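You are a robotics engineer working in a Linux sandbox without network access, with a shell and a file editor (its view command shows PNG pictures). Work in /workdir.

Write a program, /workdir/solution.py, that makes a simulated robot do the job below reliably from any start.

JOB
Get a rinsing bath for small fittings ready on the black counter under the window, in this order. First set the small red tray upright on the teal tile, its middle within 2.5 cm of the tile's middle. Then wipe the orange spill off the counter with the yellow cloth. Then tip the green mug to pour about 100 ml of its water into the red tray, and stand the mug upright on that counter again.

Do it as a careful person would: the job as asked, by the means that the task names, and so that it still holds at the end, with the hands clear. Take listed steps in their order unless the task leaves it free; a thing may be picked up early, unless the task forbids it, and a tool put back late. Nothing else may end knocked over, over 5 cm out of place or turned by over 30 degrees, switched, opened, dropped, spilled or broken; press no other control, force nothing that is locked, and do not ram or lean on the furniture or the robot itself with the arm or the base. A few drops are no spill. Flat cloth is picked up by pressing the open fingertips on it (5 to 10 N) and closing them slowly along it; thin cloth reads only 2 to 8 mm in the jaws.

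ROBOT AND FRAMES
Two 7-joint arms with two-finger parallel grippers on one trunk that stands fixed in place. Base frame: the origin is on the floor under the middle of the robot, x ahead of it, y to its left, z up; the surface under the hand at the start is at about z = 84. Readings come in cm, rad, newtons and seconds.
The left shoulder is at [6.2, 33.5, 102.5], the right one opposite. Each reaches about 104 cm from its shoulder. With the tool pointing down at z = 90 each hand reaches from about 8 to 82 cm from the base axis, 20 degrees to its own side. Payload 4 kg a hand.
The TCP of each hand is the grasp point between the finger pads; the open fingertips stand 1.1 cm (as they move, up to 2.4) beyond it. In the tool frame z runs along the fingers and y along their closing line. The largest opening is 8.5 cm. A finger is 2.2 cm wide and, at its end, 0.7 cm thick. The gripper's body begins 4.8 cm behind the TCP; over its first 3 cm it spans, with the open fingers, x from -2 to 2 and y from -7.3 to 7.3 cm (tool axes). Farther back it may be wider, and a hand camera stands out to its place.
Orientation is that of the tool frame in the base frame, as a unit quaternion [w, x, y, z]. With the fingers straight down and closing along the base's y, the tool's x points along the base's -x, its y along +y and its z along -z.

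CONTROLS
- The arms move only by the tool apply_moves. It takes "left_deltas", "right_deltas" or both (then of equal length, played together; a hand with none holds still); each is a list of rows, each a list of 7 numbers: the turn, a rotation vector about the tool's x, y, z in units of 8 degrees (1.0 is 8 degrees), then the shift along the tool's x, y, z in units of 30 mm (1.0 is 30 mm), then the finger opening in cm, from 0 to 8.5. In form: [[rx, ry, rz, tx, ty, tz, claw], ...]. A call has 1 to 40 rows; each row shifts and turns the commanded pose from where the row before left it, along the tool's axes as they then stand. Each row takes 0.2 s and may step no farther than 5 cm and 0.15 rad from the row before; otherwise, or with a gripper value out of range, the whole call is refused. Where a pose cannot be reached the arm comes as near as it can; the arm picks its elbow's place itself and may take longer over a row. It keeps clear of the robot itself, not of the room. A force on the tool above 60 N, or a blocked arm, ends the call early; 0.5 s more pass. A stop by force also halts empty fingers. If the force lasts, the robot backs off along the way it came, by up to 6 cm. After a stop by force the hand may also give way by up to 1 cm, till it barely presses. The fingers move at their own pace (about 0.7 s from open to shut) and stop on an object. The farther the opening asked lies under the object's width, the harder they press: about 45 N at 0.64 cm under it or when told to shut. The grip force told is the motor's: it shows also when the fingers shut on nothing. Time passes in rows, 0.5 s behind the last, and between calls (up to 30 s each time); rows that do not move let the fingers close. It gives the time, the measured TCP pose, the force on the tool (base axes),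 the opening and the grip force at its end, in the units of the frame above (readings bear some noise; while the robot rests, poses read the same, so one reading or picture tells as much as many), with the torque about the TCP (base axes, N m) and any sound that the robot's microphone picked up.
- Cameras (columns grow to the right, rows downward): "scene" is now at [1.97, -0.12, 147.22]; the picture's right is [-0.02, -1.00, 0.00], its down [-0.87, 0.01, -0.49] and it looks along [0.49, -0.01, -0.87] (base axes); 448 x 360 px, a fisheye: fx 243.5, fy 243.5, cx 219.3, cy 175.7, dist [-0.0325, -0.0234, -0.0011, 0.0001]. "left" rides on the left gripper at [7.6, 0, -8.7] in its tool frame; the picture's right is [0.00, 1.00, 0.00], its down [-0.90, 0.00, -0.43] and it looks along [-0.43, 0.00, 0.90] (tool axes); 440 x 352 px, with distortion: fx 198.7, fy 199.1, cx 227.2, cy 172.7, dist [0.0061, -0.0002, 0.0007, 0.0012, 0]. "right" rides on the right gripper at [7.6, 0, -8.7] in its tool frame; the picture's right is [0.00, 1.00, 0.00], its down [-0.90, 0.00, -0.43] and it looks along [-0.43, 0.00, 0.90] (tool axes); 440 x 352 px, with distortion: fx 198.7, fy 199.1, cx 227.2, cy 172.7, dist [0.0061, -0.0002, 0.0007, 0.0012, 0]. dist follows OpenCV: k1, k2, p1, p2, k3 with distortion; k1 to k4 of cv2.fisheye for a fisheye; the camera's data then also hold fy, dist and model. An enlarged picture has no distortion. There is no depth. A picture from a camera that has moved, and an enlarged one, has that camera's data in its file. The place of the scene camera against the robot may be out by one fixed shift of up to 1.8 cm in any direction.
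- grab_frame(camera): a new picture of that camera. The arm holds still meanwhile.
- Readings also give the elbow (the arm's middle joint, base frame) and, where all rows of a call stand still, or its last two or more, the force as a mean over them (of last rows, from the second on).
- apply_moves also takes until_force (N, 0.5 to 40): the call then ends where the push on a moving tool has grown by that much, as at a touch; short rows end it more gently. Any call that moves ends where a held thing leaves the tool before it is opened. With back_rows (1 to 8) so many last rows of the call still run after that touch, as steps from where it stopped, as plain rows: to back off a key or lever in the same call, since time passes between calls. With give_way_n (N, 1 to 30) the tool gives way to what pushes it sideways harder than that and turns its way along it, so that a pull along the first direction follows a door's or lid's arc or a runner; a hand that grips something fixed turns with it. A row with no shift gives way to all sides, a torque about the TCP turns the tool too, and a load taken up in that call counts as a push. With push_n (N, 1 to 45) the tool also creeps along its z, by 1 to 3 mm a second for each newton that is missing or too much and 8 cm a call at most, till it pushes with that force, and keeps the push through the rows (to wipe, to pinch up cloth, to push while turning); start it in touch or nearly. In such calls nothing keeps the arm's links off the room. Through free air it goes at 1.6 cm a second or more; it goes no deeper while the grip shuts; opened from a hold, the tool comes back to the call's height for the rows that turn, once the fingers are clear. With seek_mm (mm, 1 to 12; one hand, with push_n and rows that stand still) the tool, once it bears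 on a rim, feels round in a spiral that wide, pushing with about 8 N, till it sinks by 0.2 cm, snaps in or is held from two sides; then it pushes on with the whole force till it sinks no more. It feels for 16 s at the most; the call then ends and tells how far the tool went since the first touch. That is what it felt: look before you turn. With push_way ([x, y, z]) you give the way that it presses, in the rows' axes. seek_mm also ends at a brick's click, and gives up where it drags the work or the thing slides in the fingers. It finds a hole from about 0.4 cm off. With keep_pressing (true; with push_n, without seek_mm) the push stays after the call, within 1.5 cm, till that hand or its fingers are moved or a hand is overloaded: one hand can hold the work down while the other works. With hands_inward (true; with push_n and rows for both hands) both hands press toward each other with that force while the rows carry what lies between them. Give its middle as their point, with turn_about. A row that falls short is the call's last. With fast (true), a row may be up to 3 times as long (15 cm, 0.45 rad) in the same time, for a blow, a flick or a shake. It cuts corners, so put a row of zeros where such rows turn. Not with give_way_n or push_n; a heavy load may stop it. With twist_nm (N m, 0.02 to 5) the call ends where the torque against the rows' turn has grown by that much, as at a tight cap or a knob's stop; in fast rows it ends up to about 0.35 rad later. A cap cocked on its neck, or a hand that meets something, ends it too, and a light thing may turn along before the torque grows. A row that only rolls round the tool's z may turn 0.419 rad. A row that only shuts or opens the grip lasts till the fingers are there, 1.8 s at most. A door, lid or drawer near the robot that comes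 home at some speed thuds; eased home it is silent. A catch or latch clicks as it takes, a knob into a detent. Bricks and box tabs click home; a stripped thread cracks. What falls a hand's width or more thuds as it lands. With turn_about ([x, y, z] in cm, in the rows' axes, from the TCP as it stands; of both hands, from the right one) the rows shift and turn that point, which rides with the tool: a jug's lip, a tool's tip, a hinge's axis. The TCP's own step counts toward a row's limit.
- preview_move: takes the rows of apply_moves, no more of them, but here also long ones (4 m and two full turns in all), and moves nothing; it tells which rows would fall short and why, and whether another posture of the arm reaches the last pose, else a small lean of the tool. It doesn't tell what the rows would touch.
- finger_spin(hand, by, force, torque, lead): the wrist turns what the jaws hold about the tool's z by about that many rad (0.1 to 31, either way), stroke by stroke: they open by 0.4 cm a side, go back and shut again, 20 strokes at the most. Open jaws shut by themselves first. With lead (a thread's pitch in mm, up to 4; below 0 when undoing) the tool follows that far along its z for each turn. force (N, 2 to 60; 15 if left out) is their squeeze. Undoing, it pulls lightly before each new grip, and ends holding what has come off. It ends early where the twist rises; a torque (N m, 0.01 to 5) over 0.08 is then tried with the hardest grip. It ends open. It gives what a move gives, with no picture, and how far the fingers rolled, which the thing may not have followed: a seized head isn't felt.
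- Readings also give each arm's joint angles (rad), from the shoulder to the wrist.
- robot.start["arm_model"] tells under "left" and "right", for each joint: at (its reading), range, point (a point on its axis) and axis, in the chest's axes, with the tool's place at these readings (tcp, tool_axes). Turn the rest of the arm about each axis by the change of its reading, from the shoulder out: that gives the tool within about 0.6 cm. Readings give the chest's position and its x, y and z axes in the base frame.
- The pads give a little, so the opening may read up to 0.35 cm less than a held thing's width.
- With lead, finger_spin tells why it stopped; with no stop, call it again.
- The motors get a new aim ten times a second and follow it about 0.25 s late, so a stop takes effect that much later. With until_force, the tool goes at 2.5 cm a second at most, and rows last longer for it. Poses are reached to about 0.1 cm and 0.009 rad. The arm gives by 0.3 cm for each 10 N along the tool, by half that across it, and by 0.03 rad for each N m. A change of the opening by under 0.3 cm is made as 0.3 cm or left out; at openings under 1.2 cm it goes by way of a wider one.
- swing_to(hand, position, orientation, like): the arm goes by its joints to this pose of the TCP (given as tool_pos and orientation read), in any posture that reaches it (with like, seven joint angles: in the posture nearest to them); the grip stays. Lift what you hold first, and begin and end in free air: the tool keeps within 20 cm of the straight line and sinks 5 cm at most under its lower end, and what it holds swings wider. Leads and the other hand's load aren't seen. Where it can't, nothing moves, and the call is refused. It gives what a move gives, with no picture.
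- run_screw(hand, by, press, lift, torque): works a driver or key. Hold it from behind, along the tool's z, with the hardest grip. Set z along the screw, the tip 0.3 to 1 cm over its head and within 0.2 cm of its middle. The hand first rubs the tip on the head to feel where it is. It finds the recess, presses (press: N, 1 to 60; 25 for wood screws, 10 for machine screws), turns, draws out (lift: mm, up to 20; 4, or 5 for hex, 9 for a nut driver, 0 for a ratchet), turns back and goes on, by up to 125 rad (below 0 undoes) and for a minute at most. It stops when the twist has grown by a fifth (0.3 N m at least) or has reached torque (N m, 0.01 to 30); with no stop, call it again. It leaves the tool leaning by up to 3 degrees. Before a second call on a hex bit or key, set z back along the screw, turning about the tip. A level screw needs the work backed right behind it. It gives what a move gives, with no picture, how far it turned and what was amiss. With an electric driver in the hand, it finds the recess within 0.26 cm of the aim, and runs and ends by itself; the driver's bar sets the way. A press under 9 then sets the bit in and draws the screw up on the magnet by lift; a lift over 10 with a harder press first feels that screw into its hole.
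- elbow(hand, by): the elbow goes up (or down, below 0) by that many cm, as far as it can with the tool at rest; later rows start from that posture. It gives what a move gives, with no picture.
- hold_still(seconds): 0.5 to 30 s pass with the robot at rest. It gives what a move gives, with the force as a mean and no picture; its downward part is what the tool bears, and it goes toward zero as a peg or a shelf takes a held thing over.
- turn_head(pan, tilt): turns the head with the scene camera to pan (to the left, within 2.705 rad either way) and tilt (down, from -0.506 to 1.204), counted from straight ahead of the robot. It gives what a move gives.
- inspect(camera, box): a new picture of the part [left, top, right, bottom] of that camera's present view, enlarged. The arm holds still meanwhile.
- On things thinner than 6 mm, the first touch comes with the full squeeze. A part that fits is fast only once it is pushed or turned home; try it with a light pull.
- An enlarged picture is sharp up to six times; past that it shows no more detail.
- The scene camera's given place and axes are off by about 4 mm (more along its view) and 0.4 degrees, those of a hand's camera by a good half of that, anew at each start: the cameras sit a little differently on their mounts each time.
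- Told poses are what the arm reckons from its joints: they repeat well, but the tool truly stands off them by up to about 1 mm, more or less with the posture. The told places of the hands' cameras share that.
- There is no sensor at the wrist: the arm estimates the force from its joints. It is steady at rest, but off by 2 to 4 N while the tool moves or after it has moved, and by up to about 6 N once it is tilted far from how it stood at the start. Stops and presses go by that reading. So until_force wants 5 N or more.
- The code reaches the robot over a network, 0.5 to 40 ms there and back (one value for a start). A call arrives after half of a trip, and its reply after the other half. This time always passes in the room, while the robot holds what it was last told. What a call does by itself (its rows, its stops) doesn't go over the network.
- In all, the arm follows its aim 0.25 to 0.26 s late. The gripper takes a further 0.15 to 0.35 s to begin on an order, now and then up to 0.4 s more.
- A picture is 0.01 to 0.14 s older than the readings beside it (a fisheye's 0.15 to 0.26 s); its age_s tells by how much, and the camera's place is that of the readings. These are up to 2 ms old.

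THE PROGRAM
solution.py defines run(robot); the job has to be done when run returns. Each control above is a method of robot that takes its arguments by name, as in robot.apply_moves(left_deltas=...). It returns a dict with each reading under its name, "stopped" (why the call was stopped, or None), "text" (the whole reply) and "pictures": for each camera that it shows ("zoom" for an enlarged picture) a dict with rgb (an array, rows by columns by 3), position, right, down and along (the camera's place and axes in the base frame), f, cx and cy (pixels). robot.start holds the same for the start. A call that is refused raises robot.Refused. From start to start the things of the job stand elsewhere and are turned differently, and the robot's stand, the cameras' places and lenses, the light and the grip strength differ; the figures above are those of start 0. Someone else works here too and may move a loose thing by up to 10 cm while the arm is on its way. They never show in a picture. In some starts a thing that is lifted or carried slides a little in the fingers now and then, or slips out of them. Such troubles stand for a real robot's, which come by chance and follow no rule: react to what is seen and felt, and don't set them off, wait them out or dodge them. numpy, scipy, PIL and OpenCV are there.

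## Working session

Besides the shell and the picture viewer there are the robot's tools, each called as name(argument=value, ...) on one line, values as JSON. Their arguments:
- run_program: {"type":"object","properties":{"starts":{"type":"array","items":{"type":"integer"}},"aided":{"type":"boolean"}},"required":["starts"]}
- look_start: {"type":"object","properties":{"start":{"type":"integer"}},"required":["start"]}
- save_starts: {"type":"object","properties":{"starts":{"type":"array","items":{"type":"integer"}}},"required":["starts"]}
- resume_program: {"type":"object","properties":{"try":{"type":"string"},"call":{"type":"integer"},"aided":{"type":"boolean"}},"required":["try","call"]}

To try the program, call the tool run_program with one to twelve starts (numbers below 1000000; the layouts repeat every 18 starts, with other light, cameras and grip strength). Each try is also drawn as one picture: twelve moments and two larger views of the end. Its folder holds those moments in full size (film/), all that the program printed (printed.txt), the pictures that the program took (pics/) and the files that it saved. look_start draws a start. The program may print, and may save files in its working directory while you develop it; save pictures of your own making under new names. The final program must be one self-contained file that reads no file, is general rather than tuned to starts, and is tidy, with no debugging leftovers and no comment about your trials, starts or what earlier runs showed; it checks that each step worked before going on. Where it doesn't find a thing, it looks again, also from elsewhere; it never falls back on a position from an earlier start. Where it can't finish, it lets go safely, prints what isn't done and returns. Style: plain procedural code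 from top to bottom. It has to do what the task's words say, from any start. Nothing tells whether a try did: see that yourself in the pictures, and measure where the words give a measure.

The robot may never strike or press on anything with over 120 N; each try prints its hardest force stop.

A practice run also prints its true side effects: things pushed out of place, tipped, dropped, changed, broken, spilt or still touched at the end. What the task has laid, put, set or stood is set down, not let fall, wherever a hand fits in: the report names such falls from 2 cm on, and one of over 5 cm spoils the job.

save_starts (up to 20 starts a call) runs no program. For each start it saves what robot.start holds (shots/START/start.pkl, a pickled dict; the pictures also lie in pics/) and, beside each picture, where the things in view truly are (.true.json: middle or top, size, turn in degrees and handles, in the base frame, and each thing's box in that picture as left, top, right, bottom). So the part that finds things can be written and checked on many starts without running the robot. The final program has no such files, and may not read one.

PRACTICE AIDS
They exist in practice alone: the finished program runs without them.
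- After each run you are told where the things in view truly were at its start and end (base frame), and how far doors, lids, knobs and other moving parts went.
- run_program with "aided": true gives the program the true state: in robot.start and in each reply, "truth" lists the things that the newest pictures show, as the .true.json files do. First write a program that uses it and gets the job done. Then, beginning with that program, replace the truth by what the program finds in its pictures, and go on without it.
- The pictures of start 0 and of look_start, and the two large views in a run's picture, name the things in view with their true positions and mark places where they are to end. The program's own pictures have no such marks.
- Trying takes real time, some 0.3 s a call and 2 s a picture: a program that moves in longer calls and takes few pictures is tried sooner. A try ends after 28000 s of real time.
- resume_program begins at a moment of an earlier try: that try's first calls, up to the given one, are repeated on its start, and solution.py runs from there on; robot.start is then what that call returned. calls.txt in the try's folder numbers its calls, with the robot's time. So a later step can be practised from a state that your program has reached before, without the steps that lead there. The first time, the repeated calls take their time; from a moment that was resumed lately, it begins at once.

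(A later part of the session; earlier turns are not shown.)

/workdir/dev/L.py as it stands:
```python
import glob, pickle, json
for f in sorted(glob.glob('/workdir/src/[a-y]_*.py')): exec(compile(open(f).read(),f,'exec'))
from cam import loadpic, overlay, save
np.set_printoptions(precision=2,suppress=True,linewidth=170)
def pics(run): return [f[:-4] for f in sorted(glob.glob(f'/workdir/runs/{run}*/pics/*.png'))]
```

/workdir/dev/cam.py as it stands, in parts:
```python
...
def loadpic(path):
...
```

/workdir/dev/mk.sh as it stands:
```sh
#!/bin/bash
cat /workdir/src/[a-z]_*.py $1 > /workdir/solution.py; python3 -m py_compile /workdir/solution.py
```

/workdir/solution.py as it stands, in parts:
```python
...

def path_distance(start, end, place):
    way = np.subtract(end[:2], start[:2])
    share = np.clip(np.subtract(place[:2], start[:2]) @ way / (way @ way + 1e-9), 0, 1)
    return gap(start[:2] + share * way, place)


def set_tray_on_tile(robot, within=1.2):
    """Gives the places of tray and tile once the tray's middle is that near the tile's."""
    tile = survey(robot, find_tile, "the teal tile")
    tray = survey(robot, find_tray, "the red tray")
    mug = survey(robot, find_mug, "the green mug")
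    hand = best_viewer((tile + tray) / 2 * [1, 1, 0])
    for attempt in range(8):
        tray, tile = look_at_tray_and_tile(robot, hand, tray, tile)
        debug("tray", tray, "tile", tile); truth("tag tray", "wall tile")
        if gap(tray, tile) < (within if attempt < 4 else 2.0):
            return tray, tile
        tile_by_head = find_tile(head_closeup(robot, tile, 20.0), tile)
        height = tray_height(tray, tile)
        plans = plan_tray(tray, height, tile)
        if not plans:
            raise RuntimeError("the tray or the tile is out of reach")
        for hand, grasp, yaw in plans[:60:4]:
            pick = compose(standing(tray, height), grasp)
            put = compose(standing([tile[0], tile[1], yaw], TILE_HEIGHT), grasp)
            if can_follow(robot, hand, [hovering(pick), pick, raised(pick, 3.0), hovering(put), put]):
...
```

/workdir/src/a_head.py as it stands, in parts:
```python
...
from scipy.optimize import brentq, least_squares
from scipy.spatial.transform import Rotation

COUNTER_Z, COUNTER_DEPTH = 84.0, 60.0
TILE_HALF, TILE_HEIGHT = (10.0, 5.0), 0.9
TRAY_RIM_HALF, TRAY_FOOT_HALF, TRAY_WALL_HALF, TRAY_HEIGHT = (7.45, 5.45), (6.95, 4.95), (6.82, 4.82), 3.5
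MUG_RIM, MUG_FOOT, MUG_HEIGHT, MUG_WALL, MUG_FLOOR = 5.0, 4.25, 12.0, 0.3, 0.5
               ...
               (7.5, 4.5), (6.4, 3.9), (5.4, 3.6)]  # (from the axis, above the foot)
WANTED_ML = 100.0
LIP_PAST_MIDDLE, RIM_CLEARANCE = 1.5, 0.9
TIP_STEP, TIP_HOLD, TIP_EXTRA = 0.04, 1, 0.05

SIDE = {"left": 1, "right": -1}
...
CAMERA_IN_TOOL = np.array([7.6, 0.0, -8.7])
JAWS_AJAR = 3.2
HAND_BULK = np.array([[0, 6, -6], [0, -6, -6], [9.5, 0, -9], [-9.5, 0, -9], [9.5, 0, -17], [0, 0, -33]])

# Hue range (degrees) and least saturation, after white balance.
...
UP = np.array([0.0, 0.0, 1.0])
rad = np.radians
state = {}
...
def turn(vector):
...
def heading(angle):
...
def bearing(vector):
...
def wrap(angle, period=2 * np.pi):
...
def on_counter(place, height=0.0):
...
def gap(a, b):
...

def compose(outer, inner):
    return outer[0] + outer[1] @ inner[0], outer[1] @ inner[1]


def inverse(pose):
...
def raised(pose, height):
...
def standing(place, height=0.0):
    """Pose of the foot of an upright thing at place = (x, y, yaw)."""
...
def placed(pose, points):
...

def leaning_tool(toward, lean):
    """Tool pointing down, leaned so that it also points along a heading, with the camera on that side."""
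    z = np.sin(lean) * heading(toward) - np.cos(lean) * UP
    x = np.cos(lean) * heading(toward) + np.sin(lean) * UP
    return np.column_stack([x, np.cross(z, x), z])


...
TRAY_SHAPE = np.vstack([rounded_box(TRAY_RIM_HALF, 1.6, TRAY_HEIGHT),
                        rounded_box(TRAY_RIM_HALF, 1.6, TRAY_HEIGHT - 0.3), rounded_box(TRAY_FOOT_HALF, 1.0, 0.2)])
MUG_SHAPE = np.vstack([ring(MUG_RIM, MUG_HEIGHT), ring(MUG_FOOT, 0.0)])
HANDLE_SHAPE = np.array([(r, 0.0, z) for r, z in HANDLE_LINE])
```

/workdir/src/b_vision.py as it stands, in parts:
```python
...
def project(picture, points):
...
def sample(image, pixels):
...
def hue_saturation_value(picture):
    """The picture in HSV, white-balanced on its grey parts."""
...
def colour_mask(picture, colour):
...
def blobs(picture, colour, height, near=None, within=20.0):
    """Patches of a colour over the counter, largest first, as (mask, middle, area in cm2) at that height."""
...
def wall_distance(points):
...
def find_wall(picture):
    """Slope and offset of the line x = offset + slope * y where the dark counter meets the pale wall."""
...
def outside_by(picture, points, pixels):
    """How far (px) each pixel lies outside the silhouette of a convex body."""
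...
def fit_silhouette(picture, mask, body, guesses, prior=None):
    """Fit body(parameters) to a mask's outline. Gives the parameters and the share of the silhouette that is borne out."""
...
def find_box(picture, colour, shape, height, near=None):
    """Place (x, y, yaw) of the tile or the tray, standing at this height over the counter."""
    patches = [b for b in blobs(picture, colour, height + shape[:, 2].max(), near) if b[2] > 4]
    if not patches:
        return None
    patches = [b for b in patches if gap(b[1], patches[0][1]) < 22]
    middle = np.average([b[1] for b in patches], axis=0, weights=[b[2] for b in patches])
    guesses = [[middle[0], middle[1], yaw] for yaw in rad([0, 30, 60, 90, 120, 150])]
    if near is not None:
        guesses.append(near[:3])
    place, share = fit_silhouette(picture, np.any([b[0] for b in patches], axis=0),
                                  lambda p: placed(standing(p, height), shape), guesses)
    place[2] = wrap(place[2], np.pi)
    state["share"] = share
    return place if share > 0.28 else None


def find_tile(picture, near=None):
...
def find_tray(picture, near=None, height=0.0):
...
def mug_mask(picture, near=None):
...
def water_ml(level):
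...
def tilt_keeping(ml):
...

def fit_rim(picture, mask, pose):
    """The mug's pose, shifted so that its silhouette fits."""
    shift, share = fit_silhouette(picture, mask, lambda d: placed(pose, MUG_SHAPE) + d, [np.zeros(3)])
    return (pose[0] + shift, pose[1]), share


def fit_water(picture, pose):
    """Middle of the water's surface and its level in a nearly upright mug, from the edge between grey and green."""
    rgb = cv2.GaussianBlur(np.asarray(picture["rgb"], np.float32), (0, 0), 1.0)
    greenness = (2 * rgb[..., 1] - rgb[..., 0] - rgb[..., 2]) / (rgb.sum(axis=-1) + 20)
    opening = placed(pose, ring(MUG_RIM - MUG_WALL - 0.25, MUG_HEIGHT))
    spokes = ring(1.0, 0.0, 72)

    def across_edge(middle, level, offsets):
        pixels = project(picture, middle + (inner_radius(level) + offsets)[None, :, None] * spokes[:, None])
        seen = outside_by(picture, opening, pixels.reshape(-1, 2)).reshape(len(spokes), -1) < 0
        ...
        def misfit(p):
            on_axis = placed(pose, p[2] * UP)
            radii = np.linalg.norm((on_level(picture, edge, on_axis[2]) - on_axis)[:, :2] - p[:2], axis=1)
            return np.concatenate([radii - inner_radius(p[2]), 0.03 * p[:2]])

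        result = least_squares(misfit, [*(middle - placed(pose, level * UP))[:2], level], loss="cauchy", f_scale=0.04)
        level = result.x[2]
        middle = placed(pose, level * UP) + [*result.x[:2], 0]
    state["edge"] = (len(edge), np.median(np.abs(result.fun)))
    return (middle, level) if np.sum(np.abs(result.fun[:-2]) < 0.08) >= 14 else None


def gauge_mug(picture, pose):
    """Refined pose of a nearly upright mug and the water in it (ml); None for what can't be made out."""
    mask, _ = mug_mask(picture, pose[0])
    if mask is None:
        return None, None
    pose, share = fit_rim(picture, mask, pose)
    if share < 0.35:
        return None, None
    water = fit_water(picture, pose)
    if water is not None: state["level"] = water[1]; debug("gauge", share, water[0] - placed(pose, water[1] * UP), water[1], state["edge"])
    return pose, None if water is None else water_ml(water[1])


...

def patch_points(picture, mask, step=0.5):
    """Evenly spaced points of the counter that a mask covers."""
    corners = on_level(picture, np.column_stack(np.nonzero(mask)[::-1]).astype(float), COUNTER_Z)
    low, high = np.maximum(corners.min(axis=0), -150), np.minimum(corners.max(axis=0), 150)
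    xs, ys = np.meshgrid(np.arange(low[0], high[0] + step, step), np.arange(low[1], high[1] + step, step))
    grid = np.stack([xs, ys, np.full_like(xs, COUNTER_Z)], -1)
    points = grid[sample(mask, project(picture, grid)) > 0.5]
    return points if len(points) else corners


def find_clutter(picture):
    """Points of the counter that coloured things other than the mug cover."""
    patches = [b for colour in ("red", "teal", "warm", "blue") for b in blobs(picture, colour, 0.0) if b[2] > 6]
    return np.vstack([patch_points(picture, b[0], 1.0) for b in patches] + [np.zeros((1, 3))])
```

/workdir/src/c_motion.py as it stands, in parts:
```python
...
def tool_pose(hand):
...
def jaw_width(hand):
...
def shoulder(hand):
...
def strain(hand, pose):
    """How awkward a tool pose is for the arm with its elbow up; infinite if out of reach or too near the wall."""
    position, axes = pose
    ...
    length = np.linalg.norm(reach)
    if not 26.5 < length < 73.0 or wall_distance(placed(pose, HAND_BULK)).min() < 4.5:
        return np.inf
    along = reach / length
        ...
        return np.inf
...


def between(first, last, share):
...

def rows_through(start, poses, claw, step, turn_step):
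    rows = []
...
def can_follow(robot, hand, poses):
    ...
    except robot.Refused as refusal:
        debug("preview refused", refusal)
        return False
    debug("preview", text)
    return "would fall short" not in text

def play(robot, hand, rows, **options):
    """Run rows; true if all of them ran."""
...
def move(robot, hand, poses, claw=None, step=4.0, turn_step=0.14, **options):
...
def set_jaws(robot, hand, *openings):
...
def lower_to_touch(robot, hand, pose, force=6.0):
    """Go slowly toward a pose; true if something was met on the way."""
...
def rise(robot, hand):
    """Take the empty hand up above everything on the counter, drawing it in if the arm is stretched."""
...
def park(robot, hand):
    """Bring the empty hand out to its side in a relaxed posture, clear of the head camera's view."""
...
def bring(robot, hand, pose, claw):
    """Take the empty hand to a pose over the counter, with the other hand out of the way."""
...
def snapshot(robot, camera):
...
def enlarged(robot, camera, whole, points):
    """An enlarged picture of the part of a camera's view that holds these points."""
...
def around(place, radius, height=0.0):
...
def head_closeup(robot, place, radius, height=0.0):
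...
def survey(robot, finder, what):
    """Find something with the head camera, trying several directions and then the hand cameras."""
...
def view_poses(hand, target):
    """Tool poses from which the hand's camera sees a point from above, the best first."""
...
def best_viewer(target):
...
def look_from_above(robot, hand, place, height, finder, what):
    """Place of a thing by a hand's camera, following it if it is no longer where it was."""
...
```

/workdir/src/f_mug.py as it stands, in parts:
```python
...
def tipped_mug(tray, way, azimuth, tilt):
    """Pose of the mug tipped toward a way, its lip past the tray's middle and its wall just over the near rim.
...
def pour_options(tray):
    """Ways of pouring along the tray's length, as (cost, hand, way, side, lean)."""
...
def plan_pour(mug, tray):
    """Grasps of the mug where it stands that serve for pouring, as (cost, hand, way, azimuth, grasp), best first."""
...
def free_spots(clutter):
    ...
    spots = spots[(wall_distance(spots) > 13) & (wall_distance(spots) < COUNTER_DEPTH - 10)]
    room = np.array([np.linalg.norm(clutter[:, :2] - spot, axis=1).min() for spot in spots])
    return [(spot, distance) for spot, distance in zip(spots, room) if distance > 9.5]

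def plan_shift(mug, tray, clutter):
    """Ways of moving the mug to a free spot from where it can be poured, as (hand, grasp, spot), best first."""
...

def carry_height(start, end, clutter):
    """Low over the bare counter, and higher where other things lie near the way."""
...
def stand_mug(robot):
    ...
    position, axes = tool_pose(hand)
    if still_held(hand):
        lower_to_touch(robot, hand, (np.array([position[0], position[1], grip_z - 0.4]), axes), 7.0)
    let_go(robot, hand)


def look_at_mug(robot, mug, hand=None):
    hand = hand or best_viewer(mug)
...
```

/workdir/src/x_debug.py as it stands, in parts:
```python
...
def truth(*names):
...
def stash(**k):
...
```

View /workdir/viz/t.png

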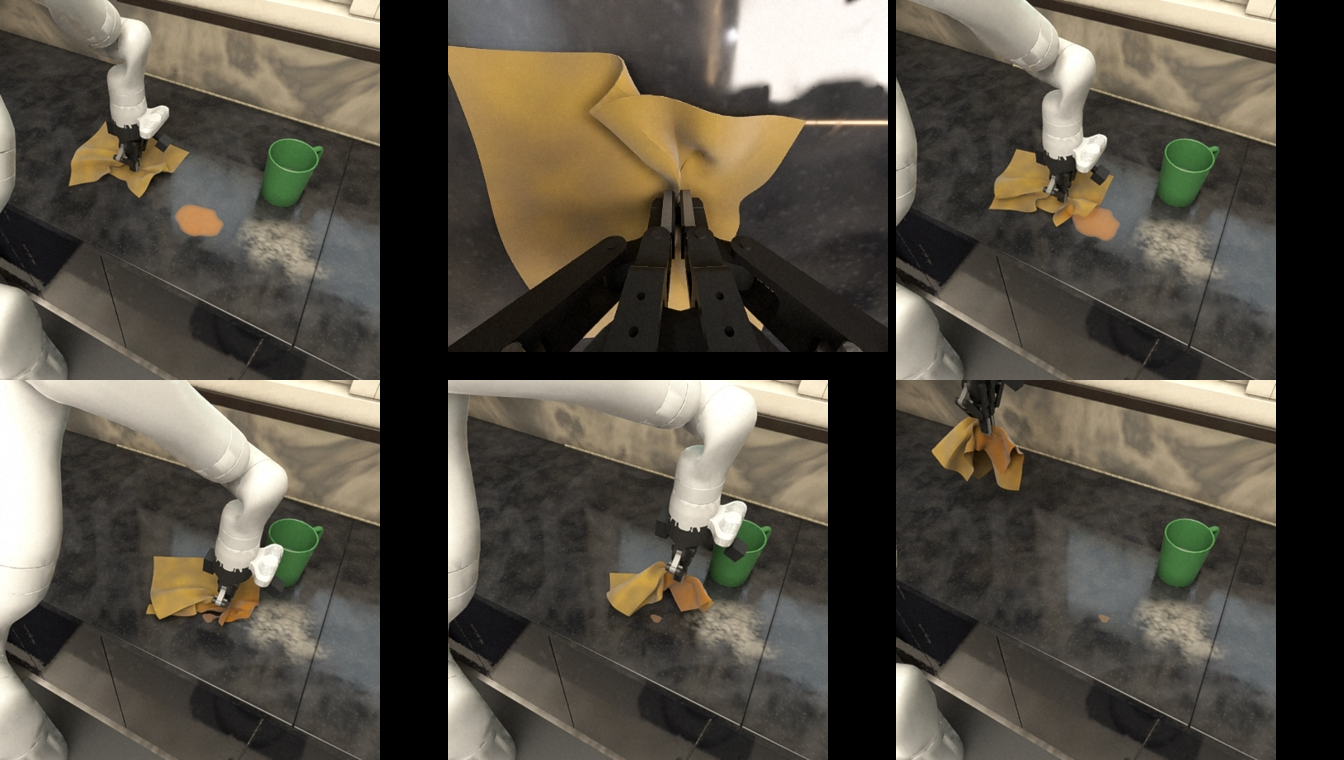

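```bash
cd /workdir; python3 - <<'E'
import re
def sub(f, a, b, n=1):
    s=open(f).read(); assert s.count(a)>=1, (f,a); open(f,'w').write(s.replace(a,b) if n==0 else s.replace(a,b,n))
A,B,C,D='src/a_head.py','src/b_vision.py','src/c_motion.py','src/d_tray.py'
sub(A,'''WANTED_ML = 100.0
LIP_PAST_MIDDLE, RIM_CLEARANCE = 1.5, 0.9
TIP_STEP, TIP_HOLD, TIP_EXTRA = 0.04, 1, 0.05
''','''WANTED_ML, NEAR_ENOUGH_ML = 100.0, 12.0
LIP_PAST_MIDDLE, RIM_CLEARANCE = 1.8, 0.9
BRIMMING_TILT = 0.065  # water stands a little proud of the lip before it runs
CLOTH_PRESS = 8.0
''')
sub(A,'''HAND_BULK = np.array([[0, 6, -6], [0, -6, -6], [9.5, 0, -9], [-9.5, 0, -9], [9.5, 0, -17], [0, 0, -33]])
''','''HAND_BALLS = np.array([[0, 0, -1, 2], [0, 4, -6, 2.5], [0, -4, -6, 2.5], [0, 0, -10, 4.5], [7.6, 0, -9, 3],
                       [-7.5, 0, -10, 3], [8, 2.5, -17, 3.5], [8, -2.5, -17, 3.5], [0, 0, -17, 4.5],
                       [0, 0, -24, 4.5], [0, 0, -31, 5]])  # middle in the tool's frame, radius
''')
s=open(A).read()
s=s.replace('''def leaning_tool(''','''def path_distance(start, end, place):
    way = np.subtract(end[:2], start[:2])
    share = np.clip(np.subtract(place[:2], start[:2]) @ way / (way @ way + 1e-9), 0, 1)
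    return gap(start[:2] + share * way, place)


def box_distance(place, half, points):
    """How far points lie outside the footprint of a box; below zero inside it."""
    beyond = np.abs(placed(inverse(standing(place)), points)[..., :2]) - half
    return np.linalg.norm(beyond.clip(0), axis=-1) + beyond.max(axis=-1).clip(max=0)


def mug_distance(mug, points):
    """How far points lie from the standing mug and its handle."""
    aside = np.linalg.norm(points[:, :2] - mug[:2], axis=1) - MUG_RIM
    body = np.hypot(aside.clip(0), (points[:, 2] - COUNTER_Z - MUG_HEIGHT).clip(0))
    handle = np.linalg.norm(points[:, None] - placed(standing(mug), HANDLE_SHAPE), axis=2).min(axis=1) - 0.7
    return np.minimum(body, handle)


def hand_room(pose, mug):
    return np.min(mug_distance(mug, placed(pose, HAND_BALLS[:, :3])) - HAND_BALLS[:, 3])


def leaning_tool(''')
open(A,'w').write(s)

sub(C,'''    if not 26.5 < length < 73.0 or wall_distance(placed(pose, HAND_BULK)).min() < 4.5:''',
'''    if not 26.5 < length < 73.0 or np.min(wall_distance(placed(pose, HAND_BALLS[1:, :3])) - HAND_BALLS[1:, 3]) < 2.5:''')
sub(C,'''def rows_through(''','''def along_route(poses, count=8):
    return [between(first, last, share) for first, last in zip(poses, poses[1:]) for share in np.linspace(0, 1, count)]


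def rows_through(''')
sub(C,'''        debug("preview refused", refusal)
        return False
    debug("preview", text)
''','''        debug("preview refused", refusal)
        return False
    if "would fall short" in text: debug("preview", text)
''')

# vision
s=open(B).read()
i=s.index('def fit_rim('); j=s.index('def fit_water(')
s=s[:i]+'''def fit_grasp(picture, tool, grasp):
    """The grasp of a mug held by its rim as it now is, and by how much (cm, rad) the mug has slid and pivoted."""
    mask, _ = mug_mask(picture)
    if mask is None:
        return None

    def in_tool(p):
        return compose((p[:3], turn([0, p[3] / 10, 0])), inverse(grasp))

    p, share = fit_silhouette(picture, mask, lambda p: placed(compose(tool, in_tool(p)), MUG_SHAPE),
                              [[0, 0, 0, pivot] for pivot in (0, -2, 2)], lambda p: p * [2, 10, 2, 0.5])
    debug("grasp fit", p, share)
    return (inverse(in_tool(p)), np.linalg.norm(p[:3]), abs(p[3]) / 10) if share > 0.3 else None


def stays_within(picture, colour, body, height):
    """Whether a thing shows in the picture, and only where its body is expected."""
    patches = [b for b in blobs(picture, colour, height, body.mean(axis=0), 25.0) if b[2] > 2]
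    if not patches:
        return False
    pixels = np.column_stack(np.nonzero(np.any([b[0] for b in patches], axis=0))[::-1]).astype(float)
    per_cm = picture["f"] / np.linalg.norm(body.mean(axis=0) - picture["position"])
    debug("stays", len(pixels), np.percentile(outside_by(picture, body, pixels), [50, 90, 97, 100]) / per_cm)
    return np.percentile(outside_by(picture, body, pixels), 95) < 0.9 * per_cm


'''+s[j:]
s=s.replace('''    state["edge"] = (len(edge), np.median(np.abs(result.fun)))
    return (middle, level) if np.sum(np.abs(result.fun[:-2]) < 0.08) >= 14 else None
''','''    debug("water", level, np.sum(np.abs(result.fun[:-2]) < 0.08), len(edge), result.x[:2])
    return level if np.sum(np.abs(result.fun[:-2]) < 0.08) >= 24 else None
''').replace('"""Middle of the water\'s surface and its level in a nearly upright mug','"""Level of the water in an upright mug')
i=s.index('def gauge_mug('); j=s.index('def patch_points(')
s=s[:i]+'''def gauge_mug(picture, mug):
    """The water (ml) in the standing mug, or None if it can't be made out."""
    mask, _ = mug_mask(picture, mug)
    if mask is None:
        return None
    shift, share = fit_silhouette(picture, mask, lambda d: on_counter(mug) + MUG_SHAPE + d, [np.zeros(3)])
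    debug("gauge", shift, share)
    level = fit_water(picture, (on_counter(mug) + shift, np.eye(3))) if share > 0.5 else None
    return None if level is None else water_ml(level)


def find_cloth(picture, near=None):
    """Points of the counter that the yellow cloth covers: it is the large warm-coloured patch."""
    patches = [b for b in blobs(picture, "warm", 0.0, near, 25.0) if b[2] > 120 and wall_distance(b[1]) > 6]
    return patch_points(picture, patches[0][0]) if patches else None


def find_spill(picture, near=None):
    """Points of the counter that the spill covers: it is small, and redder than the cloth."""
    hsv = hue_saturation_value(picture)
    patches = [b for b in blobs(picture, "warm", 0.0) if b[2] > 8 and 6 < wall_distance(b[1]) < COUNTER_DEPTH]
    reddest = min([np.median(hsv[b[0], 0]) - 3 for b in patches if b[2] > 200] + [40.0])
    patches = [b for b in patches if b[2] < 200 and np.median(hsv[b[0], 0]) < reddest and np.median(hsv[b[0], 1]) > 0.38
               and (near is None or gap(b[1], near) < 8)]
    return patch_points(picture, patches[0][0]) if patches else None


def find_stains(picture, spill, cloth):
    """Points in and around the spill's place that still show orange, leaving out the cloth's place."""
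    middle = spill.mean(axis=0)
    offsets = np.arange(-12, 12.01, 0.25)
    grid = np.stack([*np.meshgrid(middle[0] + offsets, middle[1] + offsets), np.full((len(offsets),) * 2, COUNTER_Z)], -1)
    h, s, v = np.moveaxis(hue_saturation_value(picture), -1, 0)
    pixels = project(picture, grid)
    orange = sample(((h > 12) & (h < 40) & (s > 0.3) & (s * v > 0.08)).astype(np.uint8), pixels) > 0.5
    orange &= cv2.dilate(sample(colour_mask(picture, "red"), pixels), np.ones((5, 5))) < 0.5
    _, labels, stats, _ = cv2.connectedComponentsWithStats(orange.astype(np.uint8))
    stains = [grid[labels == label] for label in 1 + np.flatnonzero(stats[1:, cv2.CC_STAT_AREA] >= 5)]
    stains = [stain for stain in stains if nearest(stain, spill).max() < 5 and nearest(stain, cloth).min() > 1.5]
    return np.vstack(stains) if stains else None


'''+s[j:]
s=s.replace('''    state["share"] = share
''','')
open(B,'w').write(s)
sub(A,'''def compose(''','''def nearest(points, others):
    """For each point, the level distance to the nearest of the others."""
    return cKDTree(others[:, :2]).query(points[:, :2])[0]


def compose(''')
sub(A,'from scipy.spatial.transform','from scipy.spatial import cKDTree\nfrom scipy.spatial.transform')
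E
cat > src/d_tray.py <<'E'
# ---------------------------------------------------------------- holding things by their wall

def hovering(pose):
    return pose[0] + 4.0 * UP - 1.0 * pose[1][:, 2], pose[1]


def approach_and_grip(robot, hand, grasp, place, height, finder, period):
    """Grip a standing thing at a grasp given in its own frame. Gives its place, and whether it is held."""
    pose = compose(standing(place, height), grasp)
    if not bring(robot, hand, hovering(pose), JAWS_AJAR):
        return place, False
    for _ in range(3):
        seen = finder(snapshot(robot, hand), place)
        debug("hover sees", seen, place)
        if seen is None:
            return place, False
        seen[2] = place[2] + wrap(seen[2] - place[2], period)
        if gap(seen, place) > 2.5 or abs(seen[2] - place[2]) > 0.35:
            return seen, False
        settled, place = gap(seen, place) < 0.7, seen
        pose = compose(standing(place, height), grasp)
        if settled:
            break
        move(robot, hand, [hovering(pose)])
    if not move(robot, hand, [raised(pose, 3.0), pose], step=0.5, until_force=8.0):
        move(robot, hand, [hovering(pose)])
        return place, False
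    state["held"] = hand, tool_pose(hand)
    set_jaws(robot, hand, 2.0, 1.2, 0.0, 0.0)
    if 0.15 < jaw_width(hand) < 1.6:
        return place, True
    let_go(robot)
    return place, False


def still_held(hand):
    return jaw_width(hand) > 0.12


def let_go(robot):
    hand, _ = state["held"]
    set_jaws(robot, hand, 1.5, JAWS_AJAR)
    state["held"] = None
    move(robot, hand, [raised(tool_pose(hand), 3.0), hovering(tool_pose(hand))], step=1.5)


def put_down(robot):
    """Lower whatever is held straight down until it stands, and let go."""
    hand, gripped_at = state["held"]
    if still_held(hand):
        lower_to_touch(robot, hand, raised(tool_pose(hand), gripped_at[0][2] - tool_pose(hand)[0][2] - 1.5))
    let_go(robot)


# ---------------------------------------------------------------- the tray

def tray_grasps():
    """Tool poses in the tray's frame that pinch the middle of a wall, each with its lean."""
    for wall, side, lean in itertools.product(range(4), (1, -1), rad([0, 10, 20, 28, 36, 42])):
        position = heading(wall * np.pi / 2) * TRAY_WALL_HALF[wall % 2] + 3.45 * UP
        toward = wall * np.pi / 2 + side * np.pi / 2
        yield (position - np.sin(lean) * heading(toward), leaning_tool(toward, lean)), lean


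def plan_tray(tray, height, tile, mug):
    """Choices of hand, grasp and final yaw, best first, such that the tray ends lengthwise to an easy way of pouring."""
    def awkwardness(hand, pose):
        room = hand_room(pose, mug)
        return max(strain(hand, pose), strain(hand, hovering(pose))) + max(0, 4 - room) if room > 1.2 else np.inf

    yaws = rad(np.arange(0, 180, 15))
    pour_costs = [min(pour_options([tile[0], tile[1], yaw]))[0] for yaw in yaws]
    plans = []
    for hand, (grasp, lean) in itertools.product(SIDE, tray_grasps()):
        cost = awkwardness(hand, compose(standing(tray, height), grasp)) + (lean / 0.45) ** 2
        if cost == np.inf:
            continue
        for (yaw, pour_cost), flip in itertools.product(zip(yaws, pour_costs), (0, np.pi)):
            turning = wrap(yaw + flip - tray[2])
            total = (cost + awkwardness(hand, compose(standing([tile[0], tile[1], yaw + flip], TILE_HEIGHT), grasp))
                     + min(pour_cost, 50) + 0.3 * turning ** 2 + 0.3 * abs(wrap(yaw - tile[2], np.pi)))
            if total < np.inf and abs(turning) < 2.7:
                plans.append((total, len(plans), hand, grasp, yaw + flip))
    return [plan[2:] for plan in sorted(plans)]


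def tray_route(hand, grasp, tray, goal, mug):
    """Tool poses that take the tray from over its place to over the goal: low and round the mug, or else over it."""
    def room(pose):
        return min(hand_room(pose, mug), mug_distance(mug, placed(compose(pose, inverse(grasp)), TRAY_SHAPE)).min())

    aside = heading(bearing(goal - tray) + np.pi / 2)
    for height in (TILE_HEIGHT + 1.6, MUG_HEIGHT + 2.0):
        start, end = standing(tray, height), standing(goal, height)
        for detour, turned in itertools.product((0, 6, -6, 12, -12), (0.5, 0.0, 1.0)):
            midway = (start[0] + end[0]) / 2 + detour * aside, between(start, end, turned)[1]
            route = [compose(pose, grasp) for pose in (start, midway, end)]
            passed = along_route(route)
            if (min(map(room, passed)) > min(2.5, room(route[0]) - 0.2, room(route[-1]) - 0.2)
                    and max(strain(hand, pose) for pose in passed) < np.inf):
                return route
    return None


def tray_height(tray, tile):
    """How high the tray stands: on the tile or beside it."""
    return TILE_HEIGHT if box_distance(tile, TILE_HALF, on_counter(tray)) < 1.0 else 0.0


def look_at_tray_and_tile(robot, hand, tray, tile):
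    tile = look_from_above(robot, hand, tile, TILE_HEIGHT, find_tile, "the teal tile")
    if gap(tray, tile) < 8:
        seen = find_tray(snapshot(robot, hand), tray, TILE_HEIGHT)
        if seen is not None and gap(seen, tile) < 8:
            return seen, tile
    height = tray_height(tray, tile)
    return look_from_above(robot, hand, tray, height + TRAY_HEIGHT, lambda picture, near=None: find_tray(
        picture, near, height), "the red tray"), tile


def carry_tray(robot, hand, grasp, route, goal, tile_by_head):
    """Carry the gripped tray to the goal on the tile, following the tile if it has been moved, and set it down."""
    if not (move(robot, hand, route, step=2.0, turn_step=0.1) and still_held(hand)):
        return
    now = None if tile_by_head is None else find_tile(head_closeup(robot, goal, 20.0), tile_by_head)
    if now is not None and gap(now, tile_by_head) > 1.5:
        debug("tile moved", now - tile_by_head)
        goal = goal + (now - tile_by_head) * [1, 1, 0]
    put = compose(standing(goal, TILE_HEIGHT), grasp)
    move(robot, hand, [raised(put, route[-1][0][2] - put[0][2]), raised(put, 1.6)], step=1.5)


def set_tray_on_tile(robot, within):
    """Gives the places of tray and tile once the tray's middle is that near the tile's."""
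    tile = survey(robot, find_tile, "the teal tile")
    tray = survey(robot, find_tray, "the red tray")
    mug = survey(robot, find_mug, "the green mug")
    hand = best_viewer((tile + tray) / 2)
    for attempt in range(8):
        tray, tile = look_at_tray_and_tile(robot, hand, tray, tile)
        debug("tray", tray, "tile", tile)
        truth("tag tray", "wall tile")
        if gap(tray, tile) < (within if attempt < 4 else 2.0):
            return tray, tile
        if path_distance(tray, tile, mug) < 27:
            mug = look_at_mug(robot, mug, hand)
        tile_by_head = find_tile(head_closeup(robot, tile, 20.0), tile)
        height = tray_height(tray, tile)
        for hand, grasp, yaw in plan_tray(tray, height, tile, mug)[:90:3]:
            goal = np.array([tile[0], tile[1], yaw])
            pick, route = compose(standing(tray, height), grasp), tray_route(hand, grasp, tray, goal, mug)
            if route and can_follow(robot, hand, [hovering(pick), pick, *route]):
                break
        else:
            raise RuntimeError("the tray or the tile is out of reach")
        debug("tray plan", hand, grasp[0], grasp[1][:, 2], np.degrees(yaw), route[0][0][2])
        tray, held = approach_and_grip(robot, hand, grasp, tray, height,
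                                       lambda picture, near: find_tray(picture, near, height), np.pi)
        if held:
            route[0] = raised(tool_pose(hand), route[0][0][2] - tool_pose(hand)[0][2])
            carry_tray(robot, hand, grasp, route, goal, tile_by_head)
            tray = np.array([*compose(tool_pose(hand), inverse(grasp))[0][:2], yaw])
            put_down(robot)
    raise RuntimeError("the tray isn't on the middle of the tile")


E
cat > src/g_wipe.py <<'E'
# ---------------------------------------------------------------- the spill

def zigzag(stain, way, tile):
    """Lanes across a stain, one after the other along a way, that keep the fingers off the tile."""
    axes = turn(way * UP)
    local = stain @ axes
    low, high = local.min(axis=0), local.max(axis=0)
    points = []
    for n, along in enumerate(np.linspace(low[0] - 1.0, high[0], int(np.ceil((high[0] - low[0] + 1.0) / 2.2)) + 1)):
        near = local[np.abs(local[:, 0] - along) < 2.5]
        if len(near):
            across = np.linspace(near[:, 1].min() - 1.2, near[:, 1].max() + 1.2, 8)[::(-1) ** n]
            points += [axes @ [along, y, COUNTER_Z] for y in across]
    points = np.array(points)
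    return points[box_distance(tile, TILE_HALF, points) > 2.4]


def plan_wipe(cloth, lanes, tray, mug):
    """Hand, pinching point and tool axes with which hand and trailing cloth keep clear of mug and tray, best first."""
    middle = cloth.mean(axis=0)
    rim = cloth[cv2.convexHull(cloth[:, :2].astype(np.float32), returnPoints=False)[:, 0]]
    corners = lanes[cv2.convexHull(lanes[:, :2].astype(np.float32), returnPoints=False)[:, 0]]
    inset = np.array([cv2.pointPolygonTest(rim[:, :2].astype(np.float32), (x, y), True) for x, y, _ in cloth])
    inner = cloth[inset >= min(6.0, inset.max() - 1.0)]
    pinches = []
    for point in inner[::max(1, len(inner) // 60)]:
        trail = 0.9 * (cloth[::len(cloth) // 60] - point)
        swept = (trail[:, None] + np.vstack([corners, (point + lanes[0]) / 2])).reshape(-1, 3)
        brushing = np.mean(box_distance(tray, TRAY_RIM_HALF, swept) < 1.0) + np.mean(mug_distance(mug, swept) < 1.0)
        pinches.append((100 * brushing + (gap(point, middle) / 8) ** 2 + gap(point, lanes[0]) / 6, len(pinches), point))
    plans = []
    for hand, swing, lean in itertools.product(SIDE, rad(np.arange(-90, 91, 22.5)), rad([0, 9, 16])):
        axes = leaning_tool(bearing(lanes[0] - shoulder(hand)) + swing, lean)
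        wiping = [(corner + 2.5 * UP, axes) for corner in corners]
        cost = max(strain(hand, pose) for pose in wiping) + (lean / 0.15) ** 2
        for pinch_cost, _, point in sorted(pinches)[:24:2] if cost < np.inf else []:
            pinching = point + 1.2 * UP, axes
            room = min(hand_room(pose, mug) for pose in wiping + along_route([pinching, wiping[0]], 5))
            total = cost + pinch_cost + max(strain(hand, pinching), strain(hand, raised(pinching, 6.0))) + max(0, 5 - room)
            if total < np.inf and room > 2.5:
                plans.append((total, len(plans), hand, point, axes))
    return [plan[2:] for plan in sorted(plans)]


def look_flat(robot, place, finder, what):
    """The points that a flat thing covers, by a hand's camera."""
    for _ in range(3):
        hand = best_viewer(place + [0, 10, 0])
        if any(bring(robot, hand, pose, 8.5) for _, pose in view_poses(hand, place)[:3]):
            points = finder(snapshot(robot, hand), place)
            if points is not None and gap(points.mean(axis=0), place) < 5:
                return points
            if points is not None:
                place = points.mean(axis=0)
                continue
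        place = survey(robot, finder, what).mean(axis=0)
    raise RuntimeError("can't get a close look at " + what)


def pressing(hand):
    return {"push_n": CLOTH_PRESS, "push_way": (tool_pose(hand)[1].T @ -UP).tolist()}


def pinch_cloth(robot, hand, point, axes):
    """Press the open fingertips on the cloth and close them along it; true if it is held, just off the counter."""
    if not bring(robot, hand, (point + 3.5 * UP, axes), 8.5):
        return False
    if lower_to_touch(robot, hand, (point + 0.2 * UP, axes)):
        state["held"] = hand, tool_pose(hand)
        play(robot, hand, [[0] * 6 + [float(opening)] for opening in [*np.linspace(8.2, 0, 16), 0, 0, 0]], **pressing(hand))
        move(robot, hand, [raised(tool_pose(hand), 1.2)])
        if still_held(hand):
            return True
        release_cloth(robot)
    return False


def drag_cloth(robot, hand, points):
    position, axes = tool_pose(hand)
    return move(robot, hand, [(np.array([p[0], p[1], position[2]]), axes) for p in points], step=2.0) and still_held(hand)


def rub(robot, hand, lanes):
    """Press the cloth on the counter along the lanes; true if it is still held, just off the counter again."""
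    if not (drag_cloth(robot, hand, lanes[:1]) and lower_to_touch(robot, hand, raised(tool_pose(hand), -3.0))):
        return False
    position, axes = tool_pose(hand)
    done = move(robot, hand, [(np.array([p[0], p[1], position[2]]), axes) for p in lanes[1:]], step=2.0, **pressing(hand))
    move(robot, hand, [raised(tool_pose(hand), 1.2)])
    return done and still_held(hand)


def release_cloth(robot):
    hand, _ = state["held"]
    set_jaws(robot, hand, 1.5, 3.0, 4.5, 6.0)
    state["held"] = None
    move(robot, hand, [raised(tool_pose(hand), 4.0)], 8.5, step=1.0)
    rise(robot, hand)


def wipe_spill(robot, tray, tile):
    spill = look_flat(robot, survey(robot, find_spill, "the orange spill").mean(axis=0), find_spill, "the orange spill")
    cloth = survey(robot, find_cloth, "the yellow cloth")
    stain, home = spill, None
    for attempt in range(7):
        mug = survey(robot, find_mug, "the green mug")
        if path_distance(cloth.mean(axis=0), spill.mean(axis=0), mug) < 28:
            mug = look_at_mug(robot, mug)
        cloth = look_flat(robot, cloth.mean(axis=0), find_cloth, "the yellow cloth")
        way = bearing(spill.mean(axis=0) - cloth.mean(axis=0))
        lanes = zigzag(stain, way, tile)
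        plans = plan_wipe(cloth, lanes, tray, mug) if mug_distance(mug, lanes).min() > 6.5 else []
        debug("spill", spill.mean(axis=0), len(spill) / 4, "cloth", cloth.mean(axis=0), len(cloth) / 4, "plans", len(plans))
        if not plans:
            shift_mug(robot, mug, tray, np.vstack([around(spill.mean(axis=0), 14.0), around(spill.mean(axis=0), 7.0)]))
            continue
        hand, point, axes = plans[0]
        debug("wipe plan", hand, point - cloth.mean(axis=0), axes[:, 0], axes[:, 2])
        if not pinch_cloth(robot, hand, point, axes):
            continue
        home = cloth.mean(axis=0) if home is None else home
        back = point + home - cloth.mean(axis=0)
        rub(robot, hand, lanes)
        if still_held(hand):
            drag_cloth(robot, hand, [back - 7.0 * heading(way), back])
        release_cloth(robot)
        cloth = look_flat(robot, home if still_held(hand) else spill.mean(axis=0), find_cloth, "the yellow cloth")
        debug("cloth back", cloth.mean(axis=0) - home, len(cloth) / 4)
        truth("polishing cloth")
        hand = best_viewer(spill.mean(axis=0) + [0, 10, 0])
        if any(bring(robot, hand, pose, 8.5) for _, pose in view_poses(hand, spill.mean(axis=0))[:3]):
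            left = find_stains(snapshot(robot, hand), spill, cloth)
            debug("stains", None if left is None else (left.mean(axis=0), len(left) / 16))
            if left is None:
                return
            stain = left
    raise RuntimeError("some of the spill is left")


E
python3 - <<'E'
s=open('/workdir/src/f_mug.py').read()
i=s.index('def carry_height(')
s=s[:i]+'''def mug_route(start, end, clutter):
    """Poses of the upright mug from over one pose to over another: low over the bare counter, higher near things."""
    poses = [between(start, end, share) for share in np.linspace(0, 1, int(gap(start[0], end[0]) / 2) + 2)]
    room = nearest(np.array([pose[0] for pose in poses]), clutter)
    heights = np.interp(room, [MUG_RIM + 1.5, MUG_RIM + 5.5], [TILE_HEIGHT + TRAY_HEIGHT + RIM_CLEARANCE, 1.5])
    return [(on_counter(pose[0], height), pose[1]) for pose, height in zip(poses, heights)]


def carry(robot, hand, grasp, poses):
    return move(robot, hand, [compose(pose, grasp) for pose in poses], step=2.2, turn_step=0.09) and still_held(hand)


def check_grasp(robot, hand, grasp):
    """The grasp as the hand's camera shows it, and whether the mug still sits well enough to go on."""
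    fit = fit_grasp(snapshot(robot, hand), tool_pose(hand), grasp) if still_held(hand) else None
    return (grasp, False) if fit is None else (fit[0], fit[1] < 0.9 and fit[2] < 0.25)


def stand_mug(robot, hand, grasp, route):
    """Carry the mug along a route, level it and set it down at the route's end. Gives where it is to be expected."""
    if still_held(hand):
        carry(robot, hand, check_grasp(robot, hand, grasp)[0], [*route, (on_counter(route[-1][0], 1.5), route[-1][1])])
    position, axes = compose(tool_pose(hand), inverse(grasp))
    put_down(robot)
    return np.array([position[0], position[1], bearing(axes[:, 0])])


def look_at_mug(robot, mug, hand=None):
    mug = look_from_above(robot, hand or best_viewer(mug), mug, MUG_HEIGHT, find_mug, "the green mug")
    debug("mug", mug)
    truth("mug")
    return mug


def look_for_clutter(robot):
    """Points that the other things cover, by the head's camera."""
    return survey(robot, find_clutter, "the things on the counter")


def shift_mug(robot, mug, tray, keep_off):
    """Move the mug to a free spot near the tray, away from some points. Gives where it is to be expected afterwards."""
    clutter = look_for_clutter(robot)
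    for hand, grasp, goal in plan_shift(mug, tray, np.vstack([clutter, keep_off]))[:300:10]:
        pick = compose(standing(mug), grasp)
        route = mug_route(standing(mug), standing(goal), clutter)
        if can_follow(robot, hand, [hovering(pick), pick, *[compose(pose, grasp) for pose in route[::3] + route[-1:]]]):
            break
    else:
        raise RuntimeError("the mug is out of reach")
    debug("shift plan", hand, grasp[0], np.degrees(np.arccos(-grasp[1][2, 2])), goal, [round(p[0][2] - 84, 1) for p in route])
    mug, held = approach_and_grip(robot, hand, grasp, mug, 0.0, find_mug, 2 * np.pi)
    if not held:
        return mug
    route = mug_route(standing(mug), standing(goal), clutter)
    carry(robot, hand, grasp, route)
    truth("mug")
    return stand_mug(robot, hand, grasp, route[-1:])


def measure_water(robot, hand, mug):
    """The water in the standing mug in ml, from enlarged pictures of the hand's camera."""
    for _, pose in view_poses(hand, on_counter(mug, MUG_HEIGHT))[:6]:
        if bring(robot, hand, pose, 8.5):
            water = gauge_mug(enlarged(robot, hand, snapshot(robot, hand), around(mug, MUG_RIM + 1.2, MUG_HEIGHT)), mug)
            if water is not None:
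                return water
    return None


def tip_mug(robot, hand, grasp, tray, way, azimuth, onset, end):
    """Tip the mug over the tray till the water has run down to the lip, and right it. True if it got to pour."""
    def tipped(tilts):
        return [tipped_mug(tray, way, azimuth, tilt) for tilt in tilts]

    tilt, poured = onset - rad(9), False
    if carry(robot, hand, grasp, tipped(np.linspace(0, tilt, 14))):
        seen, firm = check_grasp(robot, hand, grasp)
        if firm and stays_within(snapshot(robot, hand), "red", placed(standing(tray, TILE_HEIGHT), TRAY_SHAPE), TRAY_HEIGHT):
            tilts = [*np.linspace(tilt, end, int(np.ceil((end - tilt) / 0.04)) + 1), *[end] * 18]
            carry(robot, hand, seen, tipped(tilts))
            truth("mug")
            tilt, poured = end - 0.28, True
            move(robot, hand, [compose(pose, seen) for pose in tipped([end - 0.11, end - 0.22] + [tilt] * 8)], turn_step=0.148)
        grasp = seen
    else:
        tilt = np.arccos(compose(tool_pose(hand), inverse(grasp))[1][2, 2].clip(max=1))
    if still_held(hand):
        carry(robot, hand, grasp, tipped([*np.linspace(tilt, 0, 14), *[0] * 5]))
    return poured


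def pour_water(robot, tray):
    """Gives the ml that went into the tray."""
    mug = survey(robot, find_mug, "the green mug")
    full, tipped_to, brimming = None, None, BRIMMING_TILT
    for attempt in range(10):
        mug = look_at_mug(robot, mug)
        plans = plan_pour(mug, tray)
        debug("pour plans", [round(p[0], 1) for p in plans[:3]], min(pour_options(tray)))
        handy = plans and plans[0][0] < min(pour_options(tray))[0] + 4 + 2 * attempt
        water = measure_water(robot, best_viewer(mug), mug) if handy or full is not None else None
        if water is None:
            mug = shift_mug(robot, mug, tray, around(mug, 0.0))
            continue
        if tipped_to is None:
            full = water
        debug("WATER", full, water, full - water, tipped_to and np.degrees(tipped_to))
        if full - water > WANTED_ML - NEAR_ENOUGH_ML:
            return full - water
        if tipped_to is not None:
            brimming = np.clip(tipped_to - tilt_keeping(water), 0.0, 2 * BRIMMING_TILT)
        if not handy:
            mug = shift_mug(robot, mug, tray, around(mug, 0.0))
            continue
        clutter = look_for_clutter(robot)
        for _, hand, way, azimuth, grasp in plans[:40:4]:
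            pick = compose(standing(mug), grasp)
            tipping = [compose(tipped_mug(tray, way, azimuth, tilt), grasp) for tilt in rad([0, 25, 50, 80])]
            if can_follow(robot, hand, [hovering(pick), pick, *tipping]):
                break
        debug("pour plan", hand, np.degrees([way, azimuth, np.arccos(-grasp[1][2, 2])]))
        mug, held = approach_and_grip(robot, hand, grasp, mug, 0.0, find_mug, 2 * np.pi)
        if not held:
            continue
        route = mug_route(standing(mug), tipped_mug(tray, way, azimuth, 0.0), clutter)
        end = tilt_keeping(full - WANTED_ML) + brimming
        poured = carry(robot, hand, grasp, route) and tip_mug(robot, hand, grasp, tray, way, azimuth, tilt_keeping(water), end)
        here = compose(tool_pose(hand), inverse(grasp))
        mug = stand_mug(robot, hand, grasp, mug_route(here, standing(mug), clutter))
        if poured:
            tipped_to = end
        else:
            tray, _ = set_tray_on_tile(robot, 2.0)
    raise RuntimeError("the tray hasn't got its 100 ml")


'''
s=s.replace('''    room = np.array([np.linalg.norm(clutter[:, :2] - spot, axis=1).min() for spot in spots])
    return [(spot, distance) for spot, distance in zip(spots, room) if distance > 9.5]''','''    return [(spot, room) for spot, room in zip(spots, nearest(spots, clutter)) if room > 9.5]''')
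open('/workdir/src/f_mug.py','w').write(s)
s=open('/workdir/src/b_vision.py').read()
s=s.replace('''    return np.vstack([patch_points(picture, b[0], 1.0) for b in patches] + [np.zeros((1, 3))])''','''    return np.vstack([patch_points(picture, b[0], 1.0) for b in patches]) if patches else None''')
open('/workdir/src/b_vision.py','w').write(s)
s=open('/workdir/src/g_wipe.py').read()
s=s.replace('''        if still_held(hand):
            drag_cloth(robot, hand, [back - 7.0 * heading(way), back])
        release_cloth(robot)
        cloth = look_flat(robot, home if still_held(hand) else spill.mean(axis=0), find_cloth, "the yellow cloth")
''','''        if still_held(hand):
            drag_cloth(robot, hand, [back - 7.0 * heading(way), back])
        dropped_at = on_counter(tool_pose(hand)[0] + cloth.mean(axis=0) - point)
        release_cloth(robot)
        cloth = look_flat(robot, dropped_at, find_cloth, "the yellow cloth")
''')
open('/workdir/src/g_wipe.py','w').write(s)
E
cat > src/z_run.py <<'E'
def run(robot):
    state.update(reply=robot.start, parked=set(), unwound=set(), head=None, held=None,
                 claw={hand: 8.5 for hand in SIDE})
    try:
        state["wall"] = survey(robot, find_wall, "the back of the counter")
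        debug("wall", state["wall"])
        tray, tile = set_tray_on_tile(robot, 1.2)
        wipe_spill(robot, tray, tile)
        tray, tile = set_tray_on_tile(robot, 1.8)
        print("poured", pour_water(robot, tray))
        for hand in SIDE:
            park(robot, hand)
        snapshot(robot, "scene")
    except Exception:
        import traceback; debug(traceback.format_exc()); print("FAILED")
E
dev/mk.sh; cd dev; cat > t1.py <<'E'
from L import *
K,S=pickle.load(open('/workdir/runs/009_start8/stash.pkl','rb')); state.update(S)
import time
def debug(*a): print(*a)
for f in pics('010')[1:]+pics('009')[23:27]:
    if 'zoom' in f: continue
    p=loadpic(f)
    R=np.column_stack([p['right'],p['down'],p['along']])@np.linalg.inv(np.column_stack([[0,1,0],[-0.9026,0,-0.4305],[-0.4305,0,0.9026]]))
    u,_,v=np.linalg.svd(R); R=u@v
    tool=(p['position']-R@CAMERA_IN_TOOL,R)
    t=time.time(); r=fit_grasp(p,tool,K['grasp']); print(f[-13:],r[1:], time.time()-t, stays_within(p,'red',placed(standing(K['tray'],0.9),TRAY_SHAPE),3.5))
for s in range(18):
    p=loadpic(f'/workdir/shots/{s}/pics/000_scene'); state['wall']=find_wall(p)
    c,sp=find_cloth(p),find_spill(p)
    print(s,None if c is None else (c.mean(0),len(c)/4),None if sp is None else (sp.mean(0),len(sp)/4))
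E
python3 t1.py
```

```text
ics/073_right (0.17567394378843226, 0.024605859108920224) 0.09983491897583008 True
ics/079_right (0.17955327799304915, 0.031365098606474434) 0.0792078971862793 True
ics/084_right (1.3374319836981452, 0.0187802246804343) 0.08296942710876465 True
ics/091_right (0.17938840934776562, 0.03229282937696412) 0.07341456413269043 True
ics/096_right (4.067217706827272, 0.046446385188205375) 0.15639352798461914 True
ics/102_right (0.38353556571008846, 0.0973664367640393) 0.09836626052856445 True
ics/064_right (0.1509083878088584, 0.029048266922621073) 0.07751345634460449 True
ics/075_right (0.14819534160821551, 0.0326532545511239) 0.10430526733398438 True
0 (array([71.17, 25.93, 84.  ]), 717.0) (array([60.99,  0.7 , 84.  ]), 57.0)
1 (array([60.48, 32.32, 84.  ]), 613.0) (array([51.58,  5.23, 84.  ]), 62.5)
2 (array([70.98, 24.74, 84.  ]), 661.75) (array([61.41, -0.11, 84.  ]), 62.25)
3 (array([51.59, 41.61, 84.  ]), 747.5) (array([40.76, 15.96, 84.  ]), 70.5)
4 (array([56.12, 45.63, 84.  ]), 721.0) (array([45.61, 20.55, 84.  ]), 58.0)
5 (array([72.1 , 20.55, 84.  ]), 732.5) (array([61.24, -4.89, 84.  ]), 59.25)
6 (array([61.  , 30.79, 84.  ]), 712.25) (array([50.59,  5.43, 84.  ]), 64.5)
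7 (array([60.94, 30.64, 84.  ]), 727.75) (array([50.25,  5.16, 84.  ]), 56.25)
8 (array([60.83, 26.3 , 84.  ]), 722.25) (array([50.28,  0.61, 84.  ]), 66.5)
9 (array([62.57, 25.38, 84.  ]), 741.5) (array([51.53, -0.31, 84.  ]), 60.0)
10 (array([61.69, 25.98, 84.  ]), 736.25) (array([51.1,  0.5, 84. ]), 63.75)
11 (array([51.91, 51.74, 84.  ]), 762.75) (array([40.76, 26.2 , 84.  ]), 77.25)
12 (array([61.14, 30.8 , 84.  ]), 656.0) (array([51.44,  5.38, 84.  ]), 61.0)
13 (array([66.72, 20.99, 84.  ]), 755.5) (array([55.86, -4.87, 84.  ]), 62.5)
14 (array([65.87, 25.18, 84.  ]), 683.0) (array([55.77,  0.12, 84.  ]), 56.75)
15 (array([62.94, 21.41, 84.  ]), 763.0) (array([51.87, -4.4 , 84.  ]), 61.5)
16 (array([65.54, 30.65, 84.  ]), 663.5) (array([56.03,  5.58, 84.  ]), 64.75)
17 (array([65.75, 30.64, 84.  ]), 719.25) (array([55.28,  5.41, 84.  ]), 69.75)
```

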